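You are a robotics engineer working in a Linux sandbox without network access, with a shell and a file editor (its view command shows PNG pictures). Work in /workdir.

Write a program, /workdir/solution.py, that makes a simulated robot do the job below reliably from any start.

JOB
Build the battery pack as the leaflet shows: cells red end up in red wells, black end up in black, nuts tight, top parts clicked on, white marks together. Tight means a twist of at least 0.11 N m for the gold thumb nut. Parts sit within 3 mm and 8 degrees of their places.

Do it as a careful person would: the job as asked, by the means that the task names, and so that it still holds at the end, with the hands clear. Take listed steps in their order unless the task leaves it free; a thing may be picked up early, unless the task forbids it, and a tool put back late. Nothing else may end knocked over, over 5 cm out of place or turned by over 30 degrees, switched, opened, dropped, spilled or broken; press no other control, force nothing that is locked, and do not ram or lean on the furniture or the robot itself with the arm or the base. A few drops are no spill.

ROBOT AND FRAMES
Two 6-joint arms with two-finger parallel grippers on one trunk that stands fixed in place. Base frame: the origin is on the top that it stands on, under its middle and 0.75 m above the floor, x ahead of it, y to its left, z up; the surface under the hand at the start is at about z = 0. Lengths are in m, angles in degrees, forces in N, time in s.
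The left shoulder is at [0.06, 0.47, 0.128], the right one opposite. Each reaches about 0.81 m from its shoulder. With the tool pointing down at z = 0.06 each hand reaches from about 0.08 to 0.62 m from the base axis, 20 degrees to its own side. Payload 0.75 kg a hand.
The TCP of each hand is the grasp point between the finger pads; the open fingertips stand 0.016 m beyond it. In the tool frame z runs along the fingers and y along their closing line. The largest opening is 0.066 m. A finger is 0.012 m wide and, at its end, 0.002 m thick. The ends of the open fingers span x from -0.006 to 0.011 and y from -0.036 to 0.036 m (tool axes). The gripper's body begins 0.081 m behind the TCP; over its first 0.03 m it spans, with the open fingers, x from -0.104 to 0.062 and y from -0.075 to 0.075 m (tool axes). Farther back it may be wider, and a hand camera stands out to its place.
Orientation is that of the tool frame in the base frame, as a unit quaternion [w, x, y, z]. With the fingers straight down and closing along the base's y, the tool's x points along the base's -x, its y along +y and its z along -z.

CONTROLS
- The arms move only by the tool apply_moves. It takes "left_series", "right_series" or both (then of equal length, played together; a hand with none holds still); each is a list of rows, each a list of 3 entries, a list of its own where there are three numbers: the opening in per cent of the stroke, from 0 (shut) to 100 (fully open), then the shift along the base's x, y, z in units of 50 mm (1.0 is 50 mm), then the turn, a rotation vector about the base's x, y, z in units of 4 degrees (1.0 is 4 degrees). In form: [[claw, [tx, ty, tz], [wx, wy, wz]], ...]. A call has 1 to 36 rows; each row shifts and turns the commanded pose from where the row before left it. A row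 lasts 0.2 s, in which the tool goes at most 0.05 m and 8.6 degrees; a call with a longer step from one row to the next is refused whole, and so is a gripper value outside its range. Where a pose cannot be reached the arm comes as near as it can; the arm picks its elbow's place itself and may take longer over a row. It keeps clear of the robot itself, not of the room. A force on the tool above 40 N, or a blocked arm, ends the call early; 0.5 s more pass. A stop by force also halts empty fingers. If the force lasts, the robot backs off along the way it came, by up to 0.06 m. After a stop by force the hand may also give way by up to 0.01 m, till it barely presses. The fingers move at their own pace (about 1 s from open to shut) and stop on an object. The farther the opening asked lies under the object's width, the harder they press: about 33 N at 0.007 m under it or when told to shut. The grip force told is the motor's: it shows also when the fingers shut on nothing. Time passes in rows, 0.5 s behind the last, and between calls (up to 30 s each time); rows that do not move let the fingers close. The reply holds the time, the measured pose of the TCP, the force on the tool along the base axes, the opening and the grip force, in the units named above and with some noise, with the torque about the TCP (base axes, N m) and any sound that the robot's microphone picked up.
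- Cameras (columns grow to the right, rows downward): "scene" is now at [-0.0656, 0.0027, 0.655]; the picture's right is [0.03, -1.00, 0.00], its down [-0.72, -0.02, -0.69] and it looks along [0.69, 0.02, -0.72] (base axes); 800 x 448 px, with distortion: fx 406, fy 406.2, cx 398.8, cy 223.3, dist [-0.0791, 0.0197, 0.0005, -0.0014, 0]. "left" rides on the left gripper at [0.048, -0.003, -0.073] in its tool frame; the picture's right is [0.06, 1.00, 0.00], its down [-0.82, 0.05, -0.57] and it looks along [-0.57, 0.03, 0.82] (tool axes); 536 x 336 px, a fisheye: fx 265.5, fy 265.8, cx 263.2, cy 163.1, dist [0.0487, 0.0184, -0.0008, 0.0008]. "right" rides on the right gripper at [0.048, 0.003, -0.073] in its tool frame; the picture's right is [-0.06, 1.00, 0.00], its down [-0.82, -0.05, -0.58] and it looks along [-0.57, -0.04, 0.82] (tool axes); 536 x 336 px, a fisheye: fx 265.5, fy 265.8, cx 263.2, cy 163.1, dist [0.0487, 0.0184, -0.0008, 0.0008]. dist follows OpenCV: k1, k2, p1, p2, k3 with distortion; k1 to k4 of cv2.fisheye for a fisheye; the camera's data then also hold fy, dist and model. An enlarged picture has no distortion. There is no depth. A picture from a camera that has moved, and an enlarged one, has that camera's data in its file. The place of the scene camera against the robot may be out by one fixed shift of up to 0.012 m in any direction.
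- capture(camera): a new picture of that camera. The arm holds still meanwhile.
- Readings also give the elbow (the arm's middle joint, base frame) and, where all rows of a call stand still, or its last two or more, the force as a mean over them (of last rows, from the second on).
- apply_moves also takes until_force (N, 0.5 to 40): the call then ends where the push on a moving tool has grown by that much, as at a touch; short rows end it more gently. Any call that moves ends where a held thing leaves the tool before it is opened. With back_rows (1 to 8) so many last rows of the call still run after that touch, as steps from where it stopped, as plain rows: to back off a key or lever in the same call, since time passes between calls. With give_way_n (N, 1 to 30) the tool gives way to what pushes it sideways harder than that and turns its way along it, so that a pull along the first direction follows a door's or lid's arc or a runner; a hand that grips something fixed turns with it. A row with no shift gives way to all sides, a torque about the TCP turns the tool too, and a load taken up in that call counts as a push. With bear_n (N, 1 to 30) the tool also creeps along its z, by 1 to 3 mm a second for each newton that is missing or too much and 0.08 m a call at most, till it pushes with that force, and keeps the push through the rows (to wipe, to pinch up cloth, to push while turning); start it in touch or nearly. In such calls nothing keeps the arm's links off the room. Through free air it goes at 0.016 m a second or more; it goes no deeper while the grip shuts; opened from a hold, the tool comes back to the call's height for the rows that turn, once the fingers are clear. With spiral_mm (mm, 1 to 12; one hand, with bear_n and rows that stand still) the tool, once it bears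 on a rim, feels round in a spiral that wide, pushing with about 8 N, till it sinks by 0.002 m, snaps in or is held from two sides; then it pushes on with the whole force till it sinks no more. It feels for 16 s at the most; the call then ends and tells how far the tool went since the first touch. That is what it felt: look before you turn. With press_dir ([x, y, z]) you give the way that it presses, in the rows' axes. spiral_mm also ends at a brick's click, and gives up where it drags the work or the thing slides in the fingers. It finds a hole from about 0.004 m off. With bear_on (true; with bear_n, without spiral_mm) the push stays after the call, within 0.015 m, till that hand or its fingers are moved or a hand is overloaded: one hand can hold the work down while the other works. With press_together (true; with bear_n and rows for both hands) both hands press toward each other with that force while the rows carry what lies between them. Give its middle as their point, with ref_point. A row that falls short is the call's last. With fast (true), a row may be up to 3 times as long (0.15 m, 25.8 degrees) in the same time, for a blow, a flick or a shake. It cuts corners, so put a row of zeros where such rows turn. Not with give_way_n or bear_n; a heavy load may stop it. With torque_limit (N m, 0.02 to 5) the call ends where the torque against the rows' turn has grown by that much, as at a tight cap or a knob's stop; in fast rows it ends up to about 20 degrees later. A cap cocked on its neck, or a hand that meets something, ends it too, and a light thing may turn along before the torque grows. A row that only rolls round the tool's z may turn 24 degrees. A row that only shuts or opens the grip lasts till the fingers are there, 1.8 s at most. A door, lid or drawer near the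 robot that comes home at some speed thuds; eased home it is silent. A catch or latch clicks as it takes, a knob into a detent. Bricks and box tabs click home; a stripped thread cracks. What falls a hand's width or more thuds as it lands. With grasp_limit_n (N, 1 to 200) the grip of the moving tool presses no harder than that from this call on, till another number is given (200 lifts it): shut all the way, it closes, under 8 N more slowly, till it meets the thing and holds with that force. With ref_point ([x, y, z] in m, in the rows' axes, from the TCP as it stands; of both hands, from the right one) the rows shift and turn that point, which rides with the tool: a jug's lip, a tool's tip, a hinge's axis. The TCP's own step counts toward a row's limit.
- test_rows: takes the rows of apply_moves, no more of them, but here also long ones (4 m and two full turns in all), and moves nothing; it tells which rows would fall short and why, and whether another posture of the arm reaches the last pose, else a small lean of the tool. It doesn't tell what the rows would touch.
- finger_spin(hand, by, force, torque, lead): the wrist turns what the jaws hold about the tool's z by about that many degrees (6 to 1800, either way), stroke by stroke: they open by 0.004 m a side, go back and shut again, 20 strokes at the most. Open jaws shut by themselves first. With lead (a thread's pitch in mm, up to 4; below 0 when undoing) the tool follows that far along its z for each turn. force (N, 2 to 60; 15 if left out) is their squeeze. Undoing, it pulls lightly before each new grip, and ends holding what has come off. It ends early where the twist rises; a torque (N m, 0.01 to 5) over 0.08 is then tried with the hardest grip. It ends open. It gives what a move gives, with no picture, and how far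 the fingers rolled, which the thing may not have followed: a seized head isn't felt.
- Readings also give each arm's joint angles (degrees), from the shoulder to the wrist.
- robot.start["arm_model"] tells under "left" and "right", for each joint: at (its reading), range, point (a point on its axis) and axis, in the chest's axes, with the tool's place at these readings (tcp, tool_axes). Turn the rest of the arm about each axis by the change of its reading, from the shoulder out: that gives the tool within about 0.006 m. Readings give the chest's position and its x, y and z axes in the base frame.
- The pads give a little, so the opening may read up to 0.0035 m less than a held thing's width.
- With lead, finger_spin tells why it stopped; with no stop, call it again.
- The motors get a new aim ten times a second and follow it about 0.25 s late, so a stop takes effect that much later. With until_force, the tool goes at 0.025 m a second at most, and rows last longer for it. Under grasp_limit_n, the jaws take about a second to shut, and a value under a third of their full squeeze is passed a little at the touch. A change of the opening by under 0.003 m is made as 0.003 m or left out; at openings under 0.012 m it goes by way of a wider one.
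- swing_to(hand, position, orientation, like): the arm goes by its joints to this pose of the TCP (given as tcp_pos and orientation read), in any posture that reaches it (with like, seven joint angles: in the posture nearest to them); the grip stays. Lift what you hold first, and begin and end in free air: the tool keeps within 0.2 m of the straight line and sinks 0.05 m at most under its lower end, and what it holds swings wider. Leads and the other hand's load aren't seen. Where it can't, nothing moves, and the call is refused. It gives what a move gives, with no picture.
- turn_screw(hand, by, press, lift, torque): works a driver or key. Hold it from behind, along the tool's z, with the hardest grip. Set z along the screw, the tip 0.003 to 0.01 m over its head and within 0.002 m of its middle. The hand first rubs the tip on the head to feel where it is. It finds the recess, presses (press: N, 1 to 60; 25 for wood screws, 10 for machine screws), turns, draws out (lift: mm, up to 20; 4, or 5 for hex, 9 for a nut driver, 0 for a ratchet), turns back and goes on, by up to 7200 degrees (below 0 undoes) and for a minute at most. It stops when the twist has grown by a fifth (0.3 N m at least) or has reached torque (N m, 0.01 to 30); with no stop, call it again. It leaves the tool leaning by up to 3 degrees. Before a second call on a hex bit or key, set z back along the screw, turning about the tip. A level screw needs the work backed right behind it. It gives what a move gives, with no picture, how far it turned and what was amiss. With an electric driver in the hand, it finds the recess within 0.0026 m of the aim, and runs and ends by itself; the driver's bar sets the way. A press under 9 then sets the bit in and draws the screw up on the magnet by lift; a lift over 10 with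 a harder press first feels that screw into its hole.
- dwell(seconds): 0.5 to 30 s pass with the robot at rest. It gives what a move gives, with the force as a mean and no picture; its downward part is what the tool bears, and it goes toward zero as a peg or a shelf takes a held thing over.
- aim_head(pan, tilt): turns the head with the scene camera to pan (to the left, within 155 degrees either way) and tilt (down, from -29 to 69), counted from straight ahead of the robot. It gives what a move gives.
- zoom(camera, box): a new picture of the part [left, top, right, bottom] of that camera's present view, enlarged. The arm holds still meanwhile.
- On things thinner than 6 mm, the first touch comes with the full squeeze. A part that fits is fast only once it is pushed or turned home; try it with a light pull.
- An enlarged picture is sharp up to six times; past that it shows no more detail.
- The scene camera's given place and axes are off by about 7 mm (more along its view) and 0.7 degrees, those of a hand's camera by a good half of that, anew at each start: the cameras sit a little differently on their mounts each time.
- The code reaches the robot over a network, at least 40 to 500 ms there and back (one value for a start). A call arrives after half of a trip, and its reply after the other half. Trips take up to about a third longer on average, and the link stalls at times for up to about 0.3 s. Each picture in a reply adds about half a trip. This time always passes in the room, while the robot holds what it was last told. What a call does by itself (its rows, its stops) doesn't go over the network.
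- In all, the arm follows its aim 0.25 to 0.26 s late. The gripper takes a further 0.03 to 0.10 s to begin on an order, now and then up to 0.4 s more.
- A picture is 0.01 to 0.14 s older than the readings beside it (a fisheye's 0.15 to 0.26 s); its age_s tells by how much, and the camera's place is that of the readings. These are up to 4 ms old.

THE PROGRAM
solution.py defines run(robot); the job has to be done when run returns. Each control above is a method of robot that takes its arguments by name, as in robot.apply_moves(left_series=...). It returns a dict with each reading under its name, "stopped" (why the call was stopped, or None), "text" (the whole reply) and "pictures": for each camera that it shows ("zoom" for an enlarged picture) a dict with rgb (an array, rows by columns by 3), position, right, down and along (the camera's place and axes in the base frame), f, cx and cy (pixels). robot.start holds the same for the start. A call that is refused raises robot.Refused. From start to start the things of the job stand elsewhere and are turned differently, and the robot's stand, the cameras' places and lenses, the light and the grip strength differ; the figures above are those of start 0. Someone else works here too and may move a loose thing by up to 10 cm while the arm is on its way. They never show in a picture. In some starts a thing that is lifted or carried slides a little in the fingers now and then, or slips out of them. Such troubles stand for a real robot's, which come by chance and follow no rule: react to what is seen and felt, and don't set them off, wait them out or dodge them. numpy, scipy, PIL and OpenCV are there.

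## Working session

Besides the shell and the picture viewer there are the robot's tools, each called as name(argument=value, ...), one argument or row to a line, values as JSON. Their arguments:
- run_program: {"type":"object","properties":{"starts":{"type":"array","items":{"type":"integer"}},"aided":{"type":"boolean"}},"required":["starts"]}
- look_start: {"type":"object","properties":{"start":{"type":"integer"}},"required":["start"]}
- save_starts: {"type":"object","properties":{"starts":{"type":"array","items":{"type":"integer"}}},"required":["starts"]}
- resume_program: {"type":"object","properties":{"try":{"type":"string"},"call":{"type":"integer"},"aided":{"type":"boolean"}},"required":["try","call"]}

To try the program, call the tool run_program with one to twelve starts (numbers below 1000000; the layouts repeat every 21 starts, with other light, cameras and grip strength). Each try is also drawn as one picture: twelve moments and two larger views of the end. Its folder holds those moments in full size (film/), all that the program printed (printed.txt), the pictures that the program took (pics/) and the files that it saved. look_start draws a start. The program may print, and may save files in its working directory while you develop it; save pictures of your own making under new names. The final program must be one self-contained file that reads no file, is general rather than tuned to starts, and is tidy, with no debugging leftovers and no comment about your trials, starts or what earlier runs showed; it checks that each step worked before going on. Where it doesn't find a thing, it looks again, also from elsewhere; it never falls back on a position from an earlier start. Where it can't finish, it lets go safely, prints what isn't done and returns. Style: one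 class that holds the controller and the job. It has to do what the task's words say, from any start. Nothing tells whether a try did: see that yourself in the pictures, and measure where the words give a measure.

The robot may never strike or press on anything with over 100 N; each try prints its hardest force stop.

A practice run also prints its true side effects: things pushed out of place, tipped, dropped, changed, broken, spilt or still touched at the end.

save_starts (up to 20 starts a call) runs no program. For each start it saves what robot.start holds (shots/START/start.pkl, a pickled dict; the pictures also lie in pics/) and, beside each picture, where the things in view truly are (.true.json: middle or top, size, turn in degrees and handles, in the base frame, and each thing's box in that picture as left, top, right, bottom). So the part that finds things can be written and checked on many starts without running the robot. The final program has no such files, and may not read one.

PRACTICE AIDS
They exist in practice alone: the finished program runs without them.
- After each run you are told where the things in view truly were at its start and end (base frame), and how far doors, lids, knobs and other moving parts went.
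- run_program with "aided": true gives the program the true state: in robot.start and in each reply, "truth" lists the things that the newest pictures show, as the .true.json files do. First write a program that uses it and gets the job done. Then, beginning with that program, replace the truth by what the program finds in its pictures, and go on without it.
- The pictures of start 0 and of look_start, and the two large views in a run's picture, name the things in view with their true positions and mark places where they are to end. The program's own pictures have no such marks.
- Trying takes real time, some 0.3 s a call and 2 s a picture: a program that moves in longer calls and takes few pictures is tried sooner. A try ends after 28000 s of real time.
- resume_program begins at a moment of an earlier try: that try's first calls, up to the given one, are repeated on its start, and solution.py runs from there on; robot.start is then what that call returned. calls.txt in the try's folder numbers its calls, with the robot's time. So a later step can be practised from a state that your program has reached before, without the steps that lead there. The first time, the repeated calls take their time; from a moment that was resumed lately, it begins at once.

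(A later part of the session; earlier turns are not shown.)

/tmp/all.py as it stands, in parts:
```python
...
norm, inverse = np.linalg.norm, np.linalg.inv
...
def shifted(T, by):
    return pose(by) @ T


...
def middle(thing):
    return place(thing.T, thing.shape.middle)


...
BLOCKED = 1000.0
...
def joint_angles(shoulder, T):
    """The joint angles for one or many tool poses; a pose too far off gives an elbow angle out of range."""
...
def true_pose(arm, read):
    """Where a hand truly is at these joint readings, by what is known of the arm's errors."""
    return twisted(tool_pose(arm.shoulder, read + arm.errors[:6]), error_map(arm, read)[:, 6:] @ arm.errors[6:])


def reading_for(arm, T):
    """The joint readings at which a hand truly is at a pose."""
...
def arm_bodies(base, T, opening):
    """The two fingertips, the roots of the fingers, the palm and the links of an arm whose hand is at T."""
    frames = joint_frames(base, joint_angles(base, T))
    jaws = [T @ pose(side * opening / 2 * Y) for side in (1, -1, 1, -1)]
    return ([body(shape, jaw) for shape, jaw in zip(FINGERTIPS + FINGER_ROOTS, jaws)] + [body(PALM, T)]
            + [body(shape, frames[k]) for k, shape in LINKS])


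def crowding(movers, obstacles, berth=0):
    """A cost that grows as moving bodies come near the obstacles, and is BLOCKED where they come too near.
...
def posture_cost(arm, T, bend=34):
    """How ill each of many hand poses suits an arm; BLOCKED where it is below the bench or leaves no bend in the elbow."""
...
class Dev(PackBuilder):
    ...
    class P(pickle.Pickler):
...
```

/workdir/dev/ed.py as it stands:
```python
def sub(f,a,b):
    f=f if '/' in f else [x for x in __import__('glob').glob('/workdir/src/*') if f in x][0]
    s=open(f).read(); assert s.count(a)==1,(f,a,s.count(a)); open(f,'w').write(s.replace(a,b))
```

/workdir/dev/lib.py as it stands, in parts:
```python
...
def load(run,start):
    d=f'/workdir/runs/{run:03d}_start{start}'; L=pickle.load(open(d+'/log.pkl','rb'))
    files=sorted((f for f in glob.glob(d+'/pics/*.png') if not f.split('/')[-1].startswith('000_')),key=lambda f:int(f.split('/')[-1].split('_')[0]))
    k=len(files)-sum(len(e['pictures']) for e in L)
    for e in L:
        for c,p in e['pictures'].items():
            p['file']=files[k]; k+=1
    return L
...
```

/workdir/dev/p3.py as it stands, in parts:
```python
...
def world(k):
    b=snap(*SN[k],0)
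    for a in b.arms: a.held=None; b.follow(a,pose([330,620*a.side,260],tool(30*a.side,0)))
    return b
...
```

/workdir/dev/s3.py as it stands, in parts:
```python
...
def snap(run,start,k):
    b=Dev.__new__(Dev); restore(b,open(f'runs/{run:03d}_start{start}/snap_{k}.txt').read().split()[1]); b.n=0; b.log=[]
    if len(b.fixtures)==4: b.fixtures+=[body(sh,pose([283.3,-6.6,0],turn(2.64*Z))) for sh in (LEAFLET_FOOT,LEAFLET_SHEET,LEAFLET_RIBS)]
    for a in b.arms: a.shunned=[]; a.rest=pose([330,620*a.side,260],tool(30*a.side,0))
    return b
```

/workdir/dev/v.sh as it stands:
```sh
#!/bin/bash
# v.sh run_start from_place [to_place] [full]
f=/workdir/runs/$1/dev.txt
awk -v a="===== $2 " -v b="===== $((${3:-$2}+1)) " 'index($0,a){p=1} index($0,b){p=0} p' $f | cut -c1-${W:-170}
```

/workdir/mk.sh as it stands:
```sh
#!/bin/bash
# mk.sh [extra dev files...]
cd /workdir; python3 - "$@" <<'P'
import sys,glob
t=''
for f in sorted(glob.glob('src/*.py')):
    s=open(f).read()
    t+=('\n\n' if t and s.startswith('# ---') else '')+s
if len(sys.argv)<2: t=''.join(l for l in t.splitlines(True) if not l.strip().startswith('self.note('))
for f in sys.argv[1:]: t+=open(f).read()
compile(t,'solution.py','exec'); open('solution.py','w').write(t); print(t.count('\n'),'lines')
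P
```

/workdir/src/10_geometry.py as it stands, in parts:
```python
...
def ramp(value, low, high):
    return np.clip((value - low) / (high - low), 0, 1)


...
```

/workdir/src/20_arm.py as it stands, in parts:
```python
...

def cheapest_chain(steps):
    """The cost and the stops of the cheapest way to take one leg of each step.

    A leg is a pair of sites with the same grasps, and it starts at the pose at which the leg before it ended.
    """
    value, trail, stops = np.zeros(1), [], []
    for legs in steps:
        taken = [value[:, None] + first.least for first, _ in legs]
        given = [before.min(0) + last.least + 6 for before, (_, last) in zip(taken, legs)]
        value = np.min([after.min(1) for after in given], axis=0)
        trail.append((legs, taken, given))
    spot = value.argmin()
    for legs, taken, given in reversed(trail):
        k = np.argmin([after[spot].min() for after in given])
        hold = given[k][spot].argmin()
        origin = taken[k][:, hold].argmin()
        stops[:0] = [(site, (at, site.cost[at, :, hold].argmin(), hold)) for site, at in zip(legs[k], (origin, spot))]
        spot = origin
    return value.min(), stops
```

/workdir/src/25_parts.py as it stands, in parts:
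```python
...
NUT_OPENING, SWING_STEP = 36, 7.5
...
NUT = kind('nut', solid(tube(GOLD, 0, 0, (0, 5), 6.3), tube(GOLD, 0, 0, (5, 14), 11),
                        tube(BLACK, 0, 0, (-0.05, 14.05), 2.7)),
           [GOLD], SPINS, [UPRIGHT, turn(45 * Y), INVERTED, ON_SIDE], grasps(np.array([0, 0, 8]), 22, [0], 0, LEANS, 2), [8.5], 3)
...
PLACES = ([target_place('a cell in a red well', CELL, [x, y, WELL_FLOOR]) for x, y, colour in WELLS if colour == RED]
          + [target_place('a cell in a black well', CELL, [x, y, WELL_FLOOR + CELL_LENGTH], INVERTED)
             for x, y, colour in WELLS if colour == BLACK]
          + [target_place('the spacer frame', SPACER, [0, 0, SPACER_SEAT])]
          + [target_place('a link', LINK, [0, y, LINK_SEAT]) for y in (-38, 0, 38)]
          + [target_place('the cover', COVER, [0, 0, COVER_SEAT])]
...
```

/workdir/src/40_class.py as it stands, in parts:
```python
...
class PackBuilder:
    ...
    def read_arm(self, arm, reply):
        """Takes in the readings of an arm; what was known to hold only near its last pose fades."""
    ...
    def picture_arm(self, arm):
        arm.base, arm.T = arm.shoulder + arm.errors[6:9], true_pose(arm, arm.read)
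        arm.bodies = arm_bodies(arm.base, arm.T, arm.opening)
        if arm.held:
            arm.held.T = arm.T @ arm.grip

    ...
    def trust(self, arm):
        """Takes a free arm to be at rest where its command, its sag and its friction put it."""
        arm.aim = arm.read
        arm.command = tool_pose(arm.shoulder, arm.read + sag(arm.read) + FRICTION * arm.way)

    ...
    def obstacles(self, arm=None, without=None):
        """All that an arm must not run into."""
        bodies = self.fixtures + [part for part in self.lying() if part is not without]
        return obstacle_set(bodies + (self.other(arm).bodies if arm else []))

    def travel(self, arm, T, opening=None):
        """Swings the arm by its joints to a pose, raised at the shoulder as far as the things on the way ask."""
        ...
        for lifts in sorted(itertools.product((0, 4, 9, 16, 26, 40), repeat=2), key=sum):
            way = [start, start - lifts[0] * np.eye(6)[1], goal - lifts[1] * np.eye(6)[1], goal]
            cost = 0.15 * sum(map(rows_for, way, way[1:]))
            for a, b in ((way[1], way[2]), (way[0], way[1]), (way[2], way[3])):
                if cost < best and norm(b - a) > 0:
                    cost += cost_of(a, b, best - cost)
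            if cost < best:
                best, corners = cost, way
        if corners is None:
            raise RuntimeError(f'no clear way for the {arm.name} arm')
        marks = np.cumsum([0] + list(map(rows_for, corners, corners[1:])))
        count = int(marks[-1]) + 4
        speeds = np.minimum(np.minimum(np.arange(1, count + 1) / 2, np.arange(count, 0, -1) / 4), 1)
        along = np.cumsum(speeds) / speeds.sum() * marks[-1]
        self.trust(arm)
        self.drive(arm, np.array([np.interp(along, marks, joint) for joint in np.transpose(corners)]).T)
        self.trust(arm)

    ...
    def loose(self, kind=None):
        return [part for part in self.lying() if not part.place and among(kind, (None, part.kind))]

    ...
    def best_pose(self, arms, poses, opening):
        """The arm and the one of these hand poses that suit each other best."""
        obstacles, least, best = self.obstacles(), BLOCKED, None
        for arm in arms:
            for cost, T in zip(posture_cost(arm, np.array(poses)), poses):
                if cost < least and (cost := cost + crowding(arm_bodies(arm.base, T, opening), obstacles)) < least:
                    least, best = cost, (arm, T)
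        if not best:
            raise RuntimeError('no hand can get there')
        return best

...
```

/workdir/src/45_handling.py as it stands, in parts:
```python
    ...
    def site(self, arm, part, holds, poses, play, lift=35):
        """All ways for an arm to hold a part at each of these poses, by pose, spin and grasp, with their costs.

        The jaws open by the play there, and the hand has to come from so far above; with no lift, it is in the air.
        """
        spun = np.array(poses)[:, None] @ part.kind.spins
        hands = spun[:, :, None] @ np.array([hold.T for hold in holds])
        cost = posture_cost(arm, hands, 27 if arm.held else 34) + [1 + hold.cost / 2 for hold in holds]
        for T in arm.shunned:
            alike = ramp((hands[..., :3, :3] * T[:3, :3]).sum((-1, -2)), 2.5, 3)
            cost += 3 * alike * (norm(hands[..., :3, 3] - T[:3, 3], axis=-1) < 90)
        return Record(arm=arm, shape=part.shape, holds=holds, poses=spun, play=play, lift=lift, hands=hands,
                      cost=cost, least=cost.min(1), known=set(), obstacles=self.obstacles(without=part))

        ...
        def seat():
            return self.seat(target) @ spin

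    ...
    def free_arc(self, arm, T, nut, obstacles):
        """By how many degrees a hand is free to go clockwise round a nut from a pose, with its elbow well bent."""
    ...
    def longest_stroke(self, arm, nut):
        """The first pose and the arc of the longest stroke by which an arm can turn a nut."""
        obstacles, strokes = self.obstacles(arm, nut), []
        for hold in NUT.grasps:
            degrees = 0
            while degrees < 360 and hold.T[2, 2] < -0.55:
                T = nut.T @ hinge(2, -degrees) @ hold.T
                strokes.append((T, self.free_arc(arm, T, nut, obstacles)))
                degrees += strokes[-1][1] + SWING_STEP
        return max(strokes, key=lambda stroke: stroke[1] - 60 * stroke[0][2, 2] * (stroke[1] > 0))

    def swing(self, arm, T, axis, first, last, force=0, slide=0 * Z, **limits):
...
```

```bash
cd /workdir; for d in 023_start22 029_start43 029_start49 025_start32; do W=170 dev/v.sh $d 6 | grep "plan\|looked\|miss\|Trouble" | head -12; echo; done; grep -h "plan.*, 21, \[" runs/*/dev.txt | cut -c1-200
```

```text
456 plan 11.7 [('right', 45, 21, [5, 20, 115, 63, 48, -117]), ('right', 45, 21, [38, 45, 60, 35, 40, -52])]
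472     looked [-0.54  2.19 69.92] [ 0.18 -0.31  0.61] F [-17.6, -13.1, -3.2] open 19.0
477     looked [ 1.31  1.52 42.51] [ 0.24 -0.17  0.19] F [3.8, 2.3, 4.6] open 19.0
490     looked [-0.02 -0.18 30.7 ] [-0.81  0.32  0.45] F [-3.3, -1.4, 3.5] open 19.0
496     looked [ 0.42  0.41 25.84] [-0.16 -0.08  0.03] F [18.8, 13.3, -1.1] open 19.0
510     looked [ 0.14  0.55 20.49] [ 0.45 -2.02  0.22] F [-1.7, -0.3, -3.2] open 18.7
516     looked [-0.03  0.66 28.  ] [0.03 0.55 0.01] F [-17.7, -13.5, -0.7] open 18.7
523     looked [ 0.22  0.54 18.79] [ 0.18  0.86 -0.02] F [-8.8, -7.6, 1.2] open 18.7
530   miss [0.49 0.12 0.14] holder [11.47 51.69 -3.43]

388 plan 10.9 [('right', 35, 21, [11, 16, 117, 51, 34, -90]), ('right', 35, 21, [37, 40, 65, 18, 44, -32])]
413     looked [-0.22  0.9  42.5 ] [0.02 0.13 0.1 ] F [-10.8, -8.8, -4.7] open 19.2
424     looked [ 0.01  0.03 33.88] [-0.16  0.4  -0.38] F [-11.7, -9.6, -1.0] open 19.2
428     looked [ 0.49 -0.2  28.52] [ 0.13 -0.09  0.04] F [1.7, 2.6, 5.6] open 19.2
432     looked [-0.09 -0.57 15.32] [-0.18  0.48 -0.02] F [-7.5, -3.6, 2.0] open 19.2
440   miss [ 0.24 -0.03  0.15] holder [ 0.91 -1.65 -0.71]

416 plan 11.1 [('right', 35, 21, [10, 16, 117, 51, 34, -90]), ('right', 35, 21, [36, 40, 65, 19, 44, -34])]
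432     looked [ 0.37  0.13 43.26] [ 0.41  0.16 -0.11] F [1.4, 1.6, 4.8] open 19.2
440     looked [ 0.28  0.59 34.09] [ 1.32  0.14 -0.4 ] F [3.2, 1.8, 5.2] open 19.2
446     looked [-0.9   0.75 47.54] [-0.37 -0.29 -0.06] F [-6.3, -4.6, -5.1] open 18.9
453     looked [-0.44 -0.17 34.06] [-0.06 -1.02 -0.05] F [15.1, 9.8, 0.7] open 18.9
457     looked [ 0.32  0.05 29.74] [ 0.05 -0.02 -0.02] F [-15.7, -10.0, -2.0] open 18.9
465     looked [ 0.13  0.25 19.18] [-0.48  1.24  0.09] F [-3.0, -3.7, 1.8] open 18.9
473   miss [ 0.49 -0.04  0.1 ] holder [-1.72  1.05  0.06]

367 plan 11.0 [('right', 50, 59, [8, 27, 106, 62, 59, -123]), ('right', 50, 59, [33, 52, 50, 50, 58, -78])]
383     looked [ 0.96  0.26 73.19] [-0.06 -0.31 -0.45] F [-7.9, -5.2, 0.0] open 57.8
388     looked [-0.76  0.8  44.6 ] [-0.14 -0.08  0.12] F [-18.7, -13.1, -4.5] open 57.8
395     looked [-0.29  0.43 34.48] [-0.67  1.02  0.04] F [-20.7, -13.4, -2.1] open 57.8
401     looked [-0.31  0.08 29.07] [-0.94 -0.41 -0.23] F [12.9, 8.2, -3.1] open 57.8
412     looked [-0.    0.58 19.64] [ 0.45 -1.4  -0.18] F [19.6, 11.0, 0.2] open 57.8
418     looked [-0.16  0.59 28.7 ] [ 0.42  0.1  -0.16] F [-7.4, -3.7, 1.5] open 57.8
425     looked [ 0.2   0.57 19.16] [-0.1   0.69  0.  ] F [-23.4, -15.1, -0.5] open 57.8
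432   miss [0.27 0.12 0.14] holder [-1.05  0.21 -0.63]

456 plan 11.7 [('right', 45, 21, [5, 20, 115, 63, 48, -117]), ('right', 45, 21, [38, 45, 60, 35, 40, -52])]
388 plan 10.9 [('right', 35, 21, [11, 16, 117, 51, 34, -90]), ('right', 35, 21, [37, 40, 65, 18, 44, -32])]
416 plan 11.1 [('right', 35, 21, [10, 16, 117, 51, 34, -90]), ('right', 35, 21, [36, 40, 65, 19, 44, -34])]
387 plan 10.9 [('right', 35, 21, [12, 15, 118, 52, 33, -89]), ('right', 35, 21, [38, 40, 65, 19, 44, -32])]
476 plan 18.5 [('right', 30, 21, [-18, 19, 113, 37, 27, 116]), ('right', 30, 21, [36, 46, 53, 20, 58, 138])]
```

```bash
cd /workdir; W=220 dev/v.sh 029_start30 4 | grep -v "feel\|tiles" | head -30; echo; W=220 dev/v.sh 029_start30 11 | grep -v "feel\|tiles\|  look \|twist" | cut -c1-170 | awk 'NR<30 || NR%6==0'
```

```text
280 ===== 4 a cell in a black well cpu 56
283 plan 20.1 [('right', 39, 18, [23, 30, 86, 30, 31, -43]), ('right', 52, 18, [37, 24, 72, 42, 50, 102]), ('left', 52, 18, [-38, 25, 69, -41, 50, 76]), ('left', 40, 18, [-37, 50, 49, -36, 60, -114])]
287   look r [-1.05  0.19 -0.48 -0.04  0.1   0.01] cell 0.82 [1.56, -0.8, 0.14, -1.25, -1.82, 0.07] H [ 0.81 89.  ] [0.17 0.07 0.06]
290   look r [ 0.13  0.32  0.15  0.01  0.04 -0.01] cell 0.83 [-0.29, -0.03, 0.08, -0.3, 0.69, -0.0] H [ 0.78 92.  ] [0.   0.02 0.  ]
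300   look r [ 0.44 -0.15  0.76  0.45  0.15  0.14] cell 0.71 [-1.3, -0.55, -0.05, 0.47, -1.49, -0.33] H [  0.59 106.  ] [-0.53  0.22 -0.13]
303   look l [-0.76 -0.39  0.33  0.13  0.1   0.07] cell 0.79 [0.12, 0.62, 1.31, 0.44, 0.02, 0.47] H [0. 0.] [0. 0. 0.]
310   look l [-0.33 -0.1   0.23  0.04 -0.02  0.  ] cell 0.8 [-0.16, 0.01, 0.02, -0.07, -0.0, 0.06] H [0. 0.] [0. 0. 0.]
Trouble: the left hand cannot set the cell down as it holds it.
325   look l [ 2.56  0.39  0.3   0.02 -0.29  0.14] cell 0.58 [0.78, -0.39, 0.77, -0.17, -0.91, 0.06] H [0. 0.] [0. 0. 0.]
332   look l [ 0.36  0.27  0.3  -0.15 -0.1   0.07] cell 0.6 [-1.68, -1.39, -0.95, 1.1, -0.93, -0.0] H [0. 0.] [0. 0. 0.]
336 plan 11.4 [('left', 35, 18, [19, -9, 142, -51, 33, 90]), ('left', 35, 18, [-41, 46, 52, -23, 54, 43])]
339   look l [ 0.8   0.16  0.09 -0.12 -0.05  0.19] cell 0.66 [-0.06, 0.15, 0.25, -0.7, 0.46, 0.0] H [0. 0.] [0. 0. 0.]
344   look l [ 0.23  0.03 -0.22 -0.03  0.03  0.02] cell 0.67 [-0.22, -0.21, 0.04, 0.3, -0.45, 0.0] H [0. 0.] [0. 0. 0.]
355   look l [ 0.11 -0.28  0.01  0.23 -0.02  0.12] cell 0.68 [0.33, 0.29, -0.45, 1.22, -0.27, 0.42] H [  0.79 616.  ] [-0.4  -0.04 -0.06]
361   look l [-0.16 -0.04 -0.04  0.01 -0.01 -0.01] cell 0.71 [0.19, -0.04, -0.34, 0.02, -0.75, -0.02] H [  0.79 598.  ] [ 0.06 -0.02  0.06]
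361     looked [-0.33 -0.91 18.27] [-0.77 -0.13 -0.37] F [-3.2, 3.2, 0.7] open 17.1
370   look l [ 0.38 -0.12 -0.02  0.   -0.05 -0.02] cell 0.61 [-0.16, 0.07, 0.57, 0.18, 0.68, -0.11] H [  0.78 613.  ] [ 0.22  0.01 -0.03]
370     looked [ 0.25  0.45 11.05] [0.61 0.34 1.37] F [5.3, -4.4, 3.6] open 17.1
371     down [-0.17  0.15 -0.86] [ 0.18 -0.36 -0.33] F [3.3, -2.8, 3.7] open 17.1
372     bear [-0.33  0.3   0.13  0.22  0.55 -0.23] [-6.84, 5.92, 10.05]
374     pushed [ 0.51 -1.6  -0.93] [-0.51  0.18  0.31] F [8.1, -8.3, 8.0] open 17.1
378   look l [-0.13  0.08 -0.04 -0.01  0.02  0.04] cell 0.62 [-0.68, 1.2, -0.01, -0.48, -0.23, 0.01] H [  0.79 607.  ] [-0.22  0.03  0.02]
378   miss [ 0.49 -0.94  0.99] holder [0.4  0.18 0.04]

636 ===== 11 a thumb nut cpu 131
639 plan 6.3 [('left', 15, 22, [5, 36, 78, -16, 61, 73]), ('left', 15, 22, [-39, 33, 61, -2, 70, 6])]
666     looked [-0.51 -0.74 14.67] [-0.05 -0.38 -0.25] F [-4.1, 3.5, 0.7] open 20.4
673     looked [-0.1   0.43  6.4 ] [ 2.51  2.92 -0.64] F [-10.0, 8.7, -1.0] open 20.4
679   miss [0.37 4.61 3.02] holder [ 0.76  0.79 -0.27]
683 touch right 36 [ 39.  34.  85.  36.  37. -62.]
691 stroke left 35 150.0 [-52.  44.  47.  35.  89. -90.]
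Trouble: no clear way for the left arm.
697 touch right 36 [ 39.  34.  85.  36.  37. -62.]
708 stroke left 35 150.0 [-52.  44.  47.  35.  89. -90.]
Trouble: no clear way for the left arm.
714 touch right 36 [ 39.  34.  85.  36.  37. -62.]
726 stroke left 35 150.0 [-52.  44.  47.  35.  89. -90.]
Trouble: no clear way for the left arm.
732 touch right 36 [ 39.  34.  85.  36.  37. -62.]
743 stroke left 35 150.0 [-52.  44.  47.  35.  89. -90.]
Trouble: no clear way for the left arm.
749 touch right 36 [ 39.  34.  85.  36.  37. -62.]
758 stroke left 35 150.0 [-52.  44.  47.  35.  89. -90.]
Trouble: no clear way for the left arm.
764 touch right 36 [ 39.  34.  85.  36.  37. -62.]
774 stroke left 35 150.0 [-52.  44.  47.  35.  89. -90.]
Trouble: no clear way for the left arm.
780 touch right 36 [ 39.  34.  84.  36.  37. -62.]
792 stroke left 35 150.0 [-52.  44.  47.  35.  89. -90.]
Trouble: no clear way for the left arm.
798 touch right 36 [ 39.  34.  84.  36.  37. -62.]
809 stroke left 35 150.0 [-52.  44.  47.  35.  89. -90.]
Trouble: no clear way for the left arm.
815 touch right 36 [ 39.  34.  84.  36.  37. -62.]
849     nut [0.   4.46 0.  ] holder [2.85 2.73 0.25] helper [ 1.78 -0.16  3.89] [-6.0, -5.4, 15.2]
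915     nut [0.   2.78 0.  ] holder [ 3.31  2.93 -0.11] helper [1.94 0.31 3.91] [-0.8, -0.5, 18.4]
980     nut [0.   0.94 0.  ] holder [ 4.12  2.35 -0.97] helper [1.07 0.23 3.78] [2.5, 0.3, 17.2]
1036     nut [0.01 0.06 0.  ] holder [ 4.43  2.15 -1.21] helper [-0.16 -0.19  0.11] [1.0, 1.6, 4.2]
```

```bash
cd /workdir; W=220 dev/v.sh 029_start56 13 | grep -v "feel\|tiles\|bear" | head -30; echo; W=220 dev/v.sh 029_start40 0 | grep -v "feel\|tiles" | cut -c1-200
```

```text
1067 ===== 13 the balance module cpu 194
1070 plan 17.1 [('right', 40, 40, [31, 58, 42, 39, 63, -74]), ('right', 40, 40, [62, 39, 60, -39, 65, 72])]
1074   look r [ 0.3  -0.56 -0.32  0.03 -0.1   0.06] module 0.64 [-0.85, -0.32, 0.56, 0.17, 0.26, -0.13] H [  0.67 457.  ] [ 0.08 -0.11  0.03]
1079   look r [ 0.07  0.35 -0.12  0.03  0.    0.05] module 0.67 [0.18, -0.02, -0.29, 0.4, -0.15, -0.08] H [  0.69 514.  ] [-0.11 -0.01  0.01]
Trouble: the right hand cannot set the module down as it holds it.
1093   look r [ 0.32  0.21  0.36  0.02 -0.01 -0.07] module 0.77 [0.92, -0.07, -0.56, -0.76, -0.65, -0.31] H [  0.67 409.  ] [0.01 0.   0.04]
1100   look r [-0.2  -0.13 -0.38  0.   -0.02 -0.  ] module 0.77 [0.11, 1.2, 0.58, 0.35, 0.25, -0.77] H [  0.7 416. ] [-0.06 -0.09 -0.1 ]
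1104 plan 11.3 [('right', 30, 40, [33, 36, 80, 34, 66, -101]), ('right', 30, 40, [59, 43, 49, -26, 73, 62])]
1107   look r [ 0.05  0.32 -0.17  0.06 -0.08 -0.01] module 0.01 [0.34, 1.31, 1.18, -0.08, 0.31, 0.08] H [  0.64 435.  ] [-0.21 -0.12 -0.17]
Trouble: the module is no longer where it was.
1113 plan 12.0 [('right', 27, 40, [36, 25, 99, 32, 57, 79]), ('right', 25, 40, [58, 45, 44, -21, 78, -121])]
1116   look r [-0.32  0.37  0.12  0.06  0.23  0.04] module 0.88 [-0.87, 0.21, 1.21, -0.13, -0.04, 0.06] H [  0.8 113. ] [-0.   -0.12 -0.08]
1120   look r [ 0.24  0.21  0.28  0.02  0.07 -0.03] module 0.83 [0.07, 0.08, -0.02, 0.55, 0.49, -0.02] H [  0.77 116.  ] [ 0.04  0.01 -0.02]
1129   look r [-0.   -0.07  0.23  0.04 -0.05 -0.14] module 0.91 [-1.04, -0.19, -0.09, 0.24, 1.14, 0.04] H [  0.73 431.  ] [-0.39 -0.02  0.12]
1135   look r [-0.17  0.24  0.03  0.03  0.03 -0.06] module 0.92 [-0.02, 0.02, 0.02, 0.0, 0.01, -0.0] H [  0.69 440.  ] [-0.07  0.01  0.03]
1135     looked [ 0.61  1.83 14.11] [0.27 0.03 0.01] F [-6.8, -11.1, -1.1] open 38.9
1143   look r [ 0.11 -0.2   0.18  0.02 -0.01 -0.02] module 0.94 [0.02, 0.05, 0.03, -0.04, 0.12, -0.01] H [  0.75 404.  ] [0.3  0.01 0.01]
1143     looked [0.52 0.33 1.83] [-1.16  0.81  0.03] F [-11.4, -15.3, -2.0] open 38.9
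1149 SOUND ['heard: snap']
1151     pushed [-0.16 -1.1   0.21] [-0.24 -0.03 -0.15] F [-0.2, 0.5, 0.3] open 38.9
1155   look r [-0.19  0.01 -0.11  0.02  0.08  0.07] module 0.87 [0.07, 0.28, 0.01, -0.06, -0.03, 0.03] H [  0.74 566.  ] [0.03 0.2  0.07]
1155   miss [ 0.13 -0.04  0.12] holder [ 1.97 -0.42  1.71]

61 ===== 0 a cell in a red well cpu 17
64 plan 9.1 [('left', 25, 18, [-42, 21, 96, -19, 44, 45]), ('left', 25, 18, [-42, 42, 57, -9, 58, 22])]
67   look l [ 0.87  1.81 -0.98  0.17 -0.07  0.01] cell 0.81 [-0.2, -0.1, -0.11, -0.21, 0.16, 0.0] H [  0.79 763.  ] [-0.09 -0.06 -0.05]
71   look l [0.05 0.03 0.26 0.08 0.02 0.01] cell 0.83 [0.12, -0.1, 0.12, -0.1, -0.15, 0.0] H [  0.78 697.  ] [0.1  0.01 0.01]
78 STOPPED stopped in row 8 (left hand): the held thing left the tool; the commanded pose is now the measured one
Trouble: the left arm was stopped (stopped in row 8 (left hand): the held thing left the tool; the commanded pose is now the measured one).
86 plan 7.4 [('left', 30, 18, [-35, 31, 81, -32, 68, -83]), ('left', 30, 18, [-38, 41, 62, -21, 55, -134])]
89   look l [ 1.36 -0.25  0.03  0.31  0.18 -0.12] cell 0.87 [-0.04, -0.05, -0.33, -0.08, 0.18, -0.0] H [  0.8 522. ] [-0.09 -0.07 -0.02]
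94   look l [-0.08  0.17  0.13  0.06  0.1   0.02] cell 0.88 [-0.08, -0.03, -0.08, -0.08, 0.15, -0.0] H [  0.8 511. ] [ 0.02 -0.    0.02]
106   look l [-0.25 -1.21 -0.31  0.22 -0.1   0.08] cell 0.81 [0.66, -0.18, -0.0, -0.09, 0.51, -0.01] H [  0.82 994.  ] [-0.01 -0.02 -0.04]
110   look l [ 0.33 -0.17  0.43  0.11 -0.04  0.03] cell 0.79 [-0.1, -0.01, 0.21, 0.0, 0.01, 0.0] H [  0.82 898.  ] [ 0.23 -0.03  0.01]
110     looked [-0.31 -0.16 21.25] [0.36 0.02 0.02] F [2.6, -1.9, 3.6] open 17.2
121   look l [ 0.07  0.22 -0.17  0.07 -0.02  0.02] cell 0.73 [-0.27, 0.06, 0.02, -0.07, -0.22, -0.05] H [  0.79 822.  ] [-0.08  0.02  0.01]
121     looked [-0.03  0.1  11.19] [-0.99 -0.05 -2.92] F [4.4, -2.4, 3.6] open 17.2
122     down [ 1.84 -0.47 -0.17] [-0.09 -0.36  0.08] F [12.6, -7.5, 8.8] open 17.2
123     bear [ 0.95  0.6   0.39  0.   -0.17 -0.22] [-0.9, 1.21, 12.36]
125     pushed [ 1.55 -0.17 -0.28] [-0.2  -0.1   0.17] F [-3.0, 3.8, 4.8] open 17.2
129   look l [ 0.   -0.24 -0.19 -0.03 -0.01 -0.01] cell 0.91 [-0.56, -0.05, 0.24, 0.28, -1.26, 0.03] H [   0.81 1142.  ] [-0.14  0.05  0.03]
129   miss [ 0.49 -0.05  1.36] holder [-0.21  0.02  0.05]
```

```bash
cd /workdir; cat dev/s3.py; ./mk.sh dev/wrap.py
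```

```text
exec(open('/workdir/dev/lib.py').read())
import builtins; P=builtins.print
def snap(run,start,k):
    b=Dev.__new__(Dev); restore(b,open(f'runs/{run:03d}_start{start}/snap_{k}.txt').read().split()[1]); b.n=0; b.log=[]
    if len(b.fixtures)==4: b.fixtures+=[body(sh,pose([283.3,-6.6,0],turn(2.64*Z))) for sh in (LEAFLET_FOOT,LEAFLET_SHEET,LEAFLET_RIBS)]
    for a in b.arms: a.shunned=[]; a.rest=pose([330,620*a.side,260],tool(30*a.side,0))
    return b
2160 lines
```

```bash
cd /workdir; export OMP_NUM_THREADS=1; cat > dev/n30.py <<'P'
exec(open('/workdir/dev/s3.py').read())
import pickle
b=snap(29,30,11); L=pickle.load(open('runs/029_start30/log.pkl','rb'))
tg=PLACES[11]; nut=sorted(b.loose(NUT),key=lambda p:norm(middle(p)-b.seat(tg)[:3,3]))[0]; nut.T=shifted(b.seat(tg),4.6*Z); nut.place=tg
for a in b.arms: a.held=None; b.read_arm(a,L[690]); b.trust(a)
arm=b.arms[0]; P(arm.T[:3,3],b.arms[1].T[:3,3])
T,arc=b.longest_stroke(arm,nut); P(arc,joint_angles(arm.base,T))
ob=b.obstacles(arm)
for h in (0,10,22,40,60):
    bs=arm_bodies(arm.base,shifted(T,h*Z),36); P(h,[round(crowding([x],ob),1) for x in bs], joint_angles(arm.base,shifted(T,h*Z)))
b.drive=lambda *a,**k:P('drive')
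try: b.travel(arm,shifted(T,22*Z),36)
except RuntimeError as e: P(e)
start,goal=arm.read,reading_for(arm,shifted(T,22*Z)); P(start,goal)
for lifts in ((0,0),(9,9),(26,26),(40,40),(0,26)):
    way=[start,start-lifts[0]*np.eye(6)[1],goal-lifts[1]*np.eye(6)[1],goal]; out=[]
    for a_,b_ in zip(way,way[1:]):
        for s in np.linspace(0,1,12):
            hand=true_pose(arm,a_+s*(b_-a_)); c=[crowding([x],ob) for x in arm_bodies(arm.base,hand,arm.opening)]
            out.append('.' if max(c)<BLOCKED else str(int(np.argmax(c))))
        out.append('|')
    P(lifts,''.join(out))
P(arm.opening)
P
python3 dev/n30.py
```

```text
[328.2  619.45 259.26] [464.25 -51.56  35.1 ]
150.0 [-51.85  44.28  47.06  35.01  88.62 -90.37]
0 [np.float64(0.0), np.float64(0.0), np.float64(0.0), np.float64(0.0), np.float64(0.0), np.float64(3.8), np.float64(1.2), np.float64(0.0), np.float64(0.0)] [-51.85  44.28  47.06  35.01  88.62 -90.37]
10 [np.float64(0.0), np.float64(0.0), np.float64(0.0), np.float64(0.0), np.float64(0.0), np.float64(3.7), np.float64(1.3), np.float64(0.0), np.float64(0.0)] [-51.85  44.26  45.19  35.    90.16 -89.28]
22 [np.float64(0.0), np.float64(0.0), np.float64(0.0), np.float64(0.0), np.float64(0.0), np.float64(3.9), np.float64(1.5), np.float64(0.0), np.float64(0.0)] [-51.85  44.39  42.67  35.03  92.13 -87.9 ]
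40 [np.float64(0.0), np.float64(0.0), np.float64(0.0), np.float64(0.0), np.float64(0.0), 1000.0, np.float64(1.8), np.float64(0.0), np.float64(0.0)] [-51.85  44.98  38.12  35.18  95.37 -85.63]
60 [np.float64(0.0), np.float64(0.0), np.float64(0.0), np.float64(0.0), np.float64(0.0), 1000.0, np.float64(2.9), np.float64(0.0), np.float64(0.0)] [-51.85  46.53  31.34  35.57  99.62 -82.58]
drive
[ 27.65 -10.85  96.08   2.89  95.97  -0.82] [-53.19  44.54  42.03  37.93  93.58 -87.28]
(0, 0) ............|............|............|
(9, 9) ............|............|............|
(26, 26) ............|............|............|
(40, 40) ............|............|............|
(0, 26) ............|............|............|
30.5
```

```bash
cd /workdir; python3 - <<'P'
import sys; sys.path.append('/workdir/dev')
from ed import sub
sub('20_arm','''def cheapest_chain(steps):''','''def aversion(arm, T):
    """A cost for each of many hand poses that grows the more it is like those at which the arm had trouble."""
    return sum(3 * ramp((T[..., :3, :3] * bad[:3, :3]).sum((-1, -2)), 2.5, 3)
               * (norm(T[..., :3, 3] - bad[:3, 3], axis=-1) < 90) for bad in arm.shunned)


def cheapest_chain(steps):''')
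sub('45_handling','''        cost = posture_cost(arm, hands, 27 if arm.held else 34) + [1 + hold.cost / 2 for hold in holds]
        for T in arm.shunned:
            alike = ramp((hands[..., :3, :3] * T[:3, :3]).sum((-1, -2)), 2.5, 3)
            cost += 3 * alike * (norm(hands[..., :3, 3] - T[:3, 3], axis=-1) < 90)
''','''        cost = posture_cost(arm, hands, 27 if arm.held else 34) + aversion(arm, hands)
        cost += [1 + hold.cost / 2 for hold in holds]
''')
sub('40_class','''        if corners is None:
            raise''','''        if corners is None:
            arm.shunned.append(T)
            raise''')
sub('40_class','''            for cost, T in zip(posture_cost(arm, np.array(poses)), poses):''','''            for cost, T in zip(posture_cost(arm, np.array(poses)) + aversion(arm, np.array(poses)), poses):''')
sub('45_handling','''                strokes.append((T, self.free_arc(arm, T, nut, obstacles)))
                degrees += strokes[-1][1] + SWING_STEP
        return max(strokes, key=lambda stroke: stroke[1] - 60 * stroke[0][2, 2] * (stroke[1] > 0))
''','''                arc = self.free_arc(arm, T, nut, obstacles)
                if arc and crowding(arm_bodies(arm.base, shifted(T, 35 * Z), NUT_OPENING), obstacles) >= BLOCKED:
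                    arc = 0
                strokes.append((arc and arc - 60 * T[2, 2] - 5 * aversion(arm, T), T, arc))
                degrees += arc + SWING_STEP
        return max(strokes, key=lambda stroke: (stroke[2] > 0, stroke[0]))[1:]
''')
sub('45_handling',"(arc and arc - 60","(arc - 60")
P
sed -i 's/b.follow(a,pose(\[330,620\*a.side,260\],tool(30\*a.side,0)))/follow(b,a,pose([330,620*a.side,260],tool(30*a.side,0)))/; s/b.follow(/follow(b,/g' dev/p3.py
cat >> dev/s3.py <<'P'
def follow(b,a,T): a.read=joint_angles(a.shoulder,T); b.picture_arm(a)
P
./mk.sh dev/wrap.py; export OMP_NUM_THREADS=1; python3 dev/n30.py; cat src/10_geometry.py
```

```text
2168 lines
[328.2  619.45 259.26] [464.25 -51.56  35.1 ]
142.5 [-48.32  41.04  49.47  24.57  84.7  -79.74]
0 [np.float64(0.0), np.float64(0.0), np.float64(0.0), np.float64(0.0), np.float64(0.0), np.float64(1.3), np.float64(0.0), np.float64(0.0), np.float64(0.0)] [-48.32  41.04  49.47  24.57  84.7  -79.74]
10 [np.float64(0.0), np.float64(0.0), np.float64(0.0), np.float64(0.0), np.float64(0.0), np.float64(1.3), np.float64(0.0), np.float64(0.0), np.float64(0.0)] [-48.32  41.06  47.51  24.51  86.45 -78.93]
22 [np.float64(0.0), np.float64(0.0), np.float64(0.0), np.float64(0.0), np.float64(0.0), np.float64(1.3), np.float64(0.0), np.float64(0.0), np.float64(0.0)] [-48.32  41.25  44.89  24.47  88.67 -77.92]
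40 [np.float64(0.0), np.float64(0.0), np.float64(0.0), np.float64(0.0), np.float64(0.0), np.float64(1.4), np.float64(0.2), np.float64(0.0), np.float64(0.0)] [-48.32  41.91  40.23  24.48  92.31 -76.26]
60 [np.float64(0.0), np.float64(0.0), np.float64(0.0), np.float64(0.0), np.float64(0.0), np.float64(1.5), np.float64(0.9), np.float64(0.0), np.float64(0.0)] [-48.32  43.48  33.45  24.66  97.05 -74.09]
drive
[ 27.65 -10.85  96.08   2.89  95.97  -0.82] [-49.65  41.46  44.18  27.42  90.2  -77.31]
(0, 0) ............|............|............|
(9, 9) ............|............|............|
(26, 26) ............|............|............|
(40, 40) ............|............|............|
(0, 26) ............|............|............|
30.5
"""Builds the six-cell battery pack with two arms, guided by models of the parts fitted to the pictures.

Lengths are in mm and angles in degrees; a pose is a 4 x 4 matrix.
"""
import itertools
from types import SimpleNamespace as Record

import cv2
import numpy as np
from scipy.linalg import block_diag
from scipy.spatial import ConvexHull
from scipy.spatial.transform import Rotation

norm, inverse = np.linalg.norm, np.linalg.inv
X, Y, Z = np.eye(3)


# ---------------------------------------------------------------- geometry

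def unit(v):
    return v / (norm(v, axis=-1, keepdims=True) + 1e-12)


def turn(vector):
    """The rotation matrix of a rotation vector in degrees."""
    return cv2.Rodrigues(np.radians(np.asarray(vector, float)))[0]


def turn_vector(R):
    return Rotation.from_matrix(R).as_rotvec(degrees=True)


def pose(p=(0, 0, 0), R=None):
    T = np.eye(4)
    T[:3, 3] = p
    if R is not None:
        T[:3, :3] = R
    return T


def place(T, points):
    """Points carried by a pose, or by each pose of a stack."""
    shift = T[..., None, :3, 3] if T.ndim > 2 else T[:3, 3]
    return np.asarray(points, float) @ np.swapaxes(T[..., :3, :3], -1, -2) + shift


def hinge(axis, degrees, at=(0, 0, 0)):
    """The poses at a point that are turned by one or many angles about axis 0, 1 or 2."""
    a = np.radians(degrees)
    T = np.tile(pose(at), np.shape(a) + (1, 1))
    i, j = (axis + 1) % 3, (axis + 2) % 3
    T[..., i, i] = T[..., j, j] = np.cos(a)
    T[..., j, i], T[..., i, j] = np.sin(a), -np.sin(a)
    return T


def shifted(T, by):
    return pose(by) @ T


def about(point, vector):
    """The motion that turns about a point."""
    R = turn(vector)
    return pose(point - R @ point, R)


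def angle(a, b):
    return np.degrees(np.arccos(np.clip(unit(a) @ unit(b), -1, 1)))


def wrap(degrees, period=360):
    return (degrees + period / 2) % period - period / 2


def heading(v):
    return np.degrees(np.arctan2(v[1], v[0]))


def turn_onto(a, b):
    """The rotation vector that takes direction a to direction b."""
    return unit(np.cross(a, b)) * angle(a, b)


def twist_between(A, B):
    """The shift and the rotation vector that take pose A to pose B."""
    return np.r_[B[:3, 3] - A[:3, 3], turn_vector(B[:3, :3] @ A[:3, :3].T)]


def twisted(T, twist):
    return pose(T[:3, 3] + twist[:3], turn(twist[3:]) @ T[:3, :3])


def between(A, B, share):
    return twisted(A, share * twist_between(A, B))


def apart(A, B):
    """The distance and the angle between two poses."""
    return norm(twist_between(A, B).reshape(2, 3), axis=1)


def tool(azimuth, lean):
    """A tool orientation whose fingers close level and lean from straight down toward an azimuth."""
    return turn(azimuth * Z) @ turn(-lean * Y) @ np.diag([-1.0, 1, -1])


def around(centre, half):
    """The corners of a box about a point."""
    return np.array(centre) + np.array(list(itertools.product((-1, 1), repeat=3))) * half


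def ramp(value, low, high):
    return np.clip((value - low) / (high - low), 0, 1)


# ---------------------------------------------------------------- solids

RED, ORANGE, GOLD, YELLOW, GREEN, TEAL, BLUE, WHITE, BLACK, GREY, STEEL, MAT, ANY = range(13)
BRIGHTNESS = np.array([1, 1, 1, 1, 1, 1, 1, 2.2, 0.25, 1, 1, 1, 1])


def box(colour, x, y, z, half_x, half_y):
    """A box about x, y that spans the pair of heights z."""
    return 'box', (x - half_x, y - half_y, z[0], x + half_x, y + half_y, z[1], colour)


def tube(colour, x, y, z, radius, bore=0):
    """An upright cylinder or tube about x, y that spans the pair of heights z."""
    return 'tube', (x, y, z[0], z[1], radius, bore, colour)


def hull(colour, corners):
    return 'hull', (np.array(corners, float), colour)


def frame(colour, x, y, z, half_x, half_y, wall):
    """The four walls of a rectangular socket."""
    return ([box(colour, x + s * (half_x - wall / 2), y, z, wall / 2, half_y) for s in (-1, 1)]
            + [box(colour, x, y + s * (half_y - wall / 2), z, half_x, wall / 2) for s in (-1, 1)])


def solid(*pieces):
    """A shape made of boxes, tubes and convex hulls, with points and tangents along its edges."""
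    shape = Record(boxes=np.array([p for k, p in pieces if k == 'box'], float).reshape(-1, 7),
                   tubes=np.array([p for k, p in pieces if k == 'tube'], float).reshape(-1, 7), hulls=[])
    lines, points, tangents = [], [], []
    for b in shape.boxes:
        corners = np.array(list(itertools.product(*zip(b[:3], b[3:6]))))
        lines += [corners[[i, i | bit]] for i in range(8) for bit in (1, 2, 4) if not i & bit]
    for corners, colour in (p for k, p in pieces if k == 'hull'):
        faces = ConvexHull(corners)
        shape.hulls.append((np.unique(faces.equations.round(6), axis=0), colour))
        lines += [corners[list(pair)] for pair in
                  sorted({pair for face in faces.simplices for pair in itertools.combinations(sorted(face), 2)})]
    for a, b in lines:
        n = int(np.clip(norm(b - a) / 2.37, 2, 40))
        points.append(a + np.outer((np.arange(n) + 0.7) / (n + 0.4), b - a))
        tangents.append(np.tile(unit(b - a), (n, 1)))
    a = np.linspace(0, 2 * np.pi, 32, endpoint=False)
    for x, y, low, high, radius, bore, _ in shape.tubes:
        for r, z in itertools.product((radius, bore) if bore else (radius,), (low, high)):
            points.append(np.c_[x + r * np.cos(a), y + r * np.sin(a), z + 0 * a])
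            tangents.append(np.c_[-np.sin(a), np.cos(a), 0 * a])
    shape.points, shape.tangents = np.vstack(points), np.vstack(tangents)
    shape.low, shape.high = shape.points.min(0), shape.points.max(0)
    shape.middle, shape.radius = (shape.low + shape.high) / 2, norm(shape.high - shape.low) / 2
    return shape


def thinned(points, spacing):
    return points[np.unique(points // spacing, axis=0, return_index=True)[1]]


def skin(shape, spacing):
    """Points spread over the surface of a shape made of boxes."""
    points = []
    for b in shape.boxes:
        lines = [np.linspace(low, high, int((high - low) / spacing) + 2) for low, high in zip(b[:3], b[3:6])]
        grid = np.stack(np.meshgrid(*lines), -1).reshape(-1, 3)
        points.append(grid[((grid == b[:3]) | (grid == b[3:6])).any(1)])
    return np.vstack(points)


def body(shape, T, **more):
    return Record(shape=shape, T=T, **more)


def middle(thing):
    return place(thing.T, thing.shape.middle)


def surround(thing, T):
    """The corners of a box that holds a body at a pose, with a margin."""
    return place(T, around(thing.shape.middle, (thing.shape.high - thing.shape.low) / 2 + 8))


def gaps(points, bodies, within=40):
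    """How far each point lies from the nearest of the bodies, up to a limit."""
    flat = points.reshape(-1, 3)
    nearest = np.full(len(flat), float(within))
    low, high = flat.min(0), flat.max(0)
    for thing in bodies:
        if norm(middle(thing) - np.clip(middle(thing), low, high)) < thing.shape.radius + within:
            local = place(inverse(thing.T), flat)
            near = np.flatnonzero(((local > thing.shape.low - within) & (local < thing.shape.high + within)).all(1))
            nearest[near] = np.minimum(nearest[near], distance_to(thing.shape, local[near]))
    return nearest.reshape(points.shape[:-1])


def outline(shape, eye):
    """The shape's edge points and tangents, with the flanks of its cylinders as seen from the eye."""
    points, tangents = [shape.points], [shape.tangents]
    share = np.linspace(0.08, 0.92, 12)
    for x, y, low, high, radius, _, _ in shape.tubes:
        distance = np.hypot(eye[0] - x, eye[1] - y)
        if distance > radius and high - low > 2:
            for side in (-1, 1):
                a = np.arctan2(eye[1] - y, eye[0] - x) + side * np.arccos(radius / distance)
                foot = [x + 1.002 * radius * np.cos(a), y + 1.002 * radius * np.sin(a), low]
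                points.append(foot + np.outer(share * (high - low), Z))
                tangents.append(np.tile(Z, (len(share), 1)))
    return np.vstack(points), np.vstack(tangents)


def distance_to(shape, points):
    """How far points in the shape's frame lie outside it."""
    nearest = np.full(len(points), np.inf)
    for b in shape.boxes:
        beyond = np.maximum(b[:3] - points, points - b[3:6])
        nearest = np.minimum(nearest, norm(np.maximum(beyond, 0), axis=1) + np.minimum(beyond.max(1), 0))
    for x, y, low, high, radius, bore, _ in shape.tubes:
        out = np.hypot(points[:, 0] - x, points[:, 1] - y)
        side = np.maximum(out - radius, bore - out) if bore else out - radius
        end = np.maximum(low - points[:, 2], points[:, 2] - high)
        outside = np.hypot(np.maximum(side, 0), np.maximum(end, 0))
        nearest = np.minimum(nearest, outside + np.minimum(np.maximum(side, end), 0))
    for planes, _ in shape.hulls:
        nearest = np.minimum(nearest, (points @ planes[:, :3].T + planes[:, 3]).max(1))
    return nearest


def cast_shape(shape, eye, rays):
    """Depth, colour and normal where rays from the eye first meet the shape, all in its own frame."""
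    rays = np.where(np.abs(rays) < 1e-9, 1e-9, rays)
    depth, colour, normal = np.full(len(rays), np.inf), np.full(len(rays), ANY), np.zeros(rays.shape)
    rows = np.arange(len(rays))

    def take(t, colours, normals_of):
        k = t.argmin(1)
        hit = t[rows, k] < depth
        depth[hit], colour[hit] = t[rows, k][hit], colours[k[hit]]
        normal[hit] = normals_of(rows[hit], k[hit])

    if len(shape.boxes):
        a, b = ((shape.boxes[:, i:i + 3] - eye) / rays[:, None] for i in (0, 3))
        enter, leave = np.minimum(a, b), np.maximum(a, b).min(2)
        first = enter.max(2)
        take(np.where((first < leave) & (first > 0), first, np.inf), shape.boxes[:, 6],
             lambda i, k: -np.sign(rays[i]) * np.eye(3)[enter[i, k].argmax(1)])
    if len(shape.tubes):
        t = shape.tubes
        off = eye[:2] - t[:, :2]
        flat = (rays[:, :2] ** 2).sum(1)[:, None]
        nearest = -(rays[:, :2] @ off.T) / flat
        miss = (off ** 2).sum(1) - nearest ** 2 * flat
        outer, inner = (np.sqrt(np.maximum(t[:, i] ** 2 - miss, 0) / flat) for i in (4, 5))
        a, b = ((t[:, i] - eye[2]) / rays[:, 2:] for i in (2, 3))
        cap = np.minimum(a, b)
        first, leave = np.maximum(cap, nearest - outer), np.minimum(np.maximum(a, b), nearest + outer)
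        in_bore = np.abs(first - nearest) < inner
        first = np.where(in_bore, nearest + inner, first)

        def tube_normals(i, k):
            wall = unit(off[k] + first[i, k, None] * rays[i, :2]) * np.where(in_bore[i, k], -1, 1)[:, None]
            return np.where((first[i, k] == cap[i, k])[:, None], -np.sign(rays[i]) * Z, np.c_[wall, 0 * i])

        take(np.where((first < leave) & (first > 0), first, np.inf), t[:, 6], tube_normals)
    for planes, paint in shape.hulls:
        slope = rays @ planes[:, :3].T
        cross = -(planes[:, :3] @ eye + planes[:, 3]) / np.where(slope == 0, 1e-12, slope)
        enter = np.where(slope < 0, cross, -np.inf)
        first, leave = enter.max(1), np.where(slope < 0, np.inf, cross).min(1)
        take(np.where((first < leave) & (first > 0), first, np.inf)[:, None], np.array([paint]),
             lambda i, k: planes[enter[i].argmax(1), :3])
    return depth, colour, normal


def cast(bodies, eye, rays):
    """Depth, colour, normal and index of the body that each unit ray from the eye meets first."""
    depth, colour = np.full(len(rays), np.inf), np.full(len(rays), ANY)
    normal, which = np.zeros(rays.shape), np.full(len(rays), -1)
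    for index, thing in enumerate(bodies):
        to_middle = middle(thing) - eye
        near = np.flatnonzero(to_middle @ to_middle - (rays @ to_middle) ** 2 < thing.shape.radius ** 2)
        if len(near):
            d, c, n = cast_shape(thing.shape, place(inverse(thing.T), eye), rays[near] @ thing.T[:3, :3])
            front = d < depth[near]
            i = near[front]
            depth[i], colour[i], normal[i], which[i] = d[front], c[front], n[front] @ thing.T[:3, :3].T, index
    return depth, colour, normal, which
```

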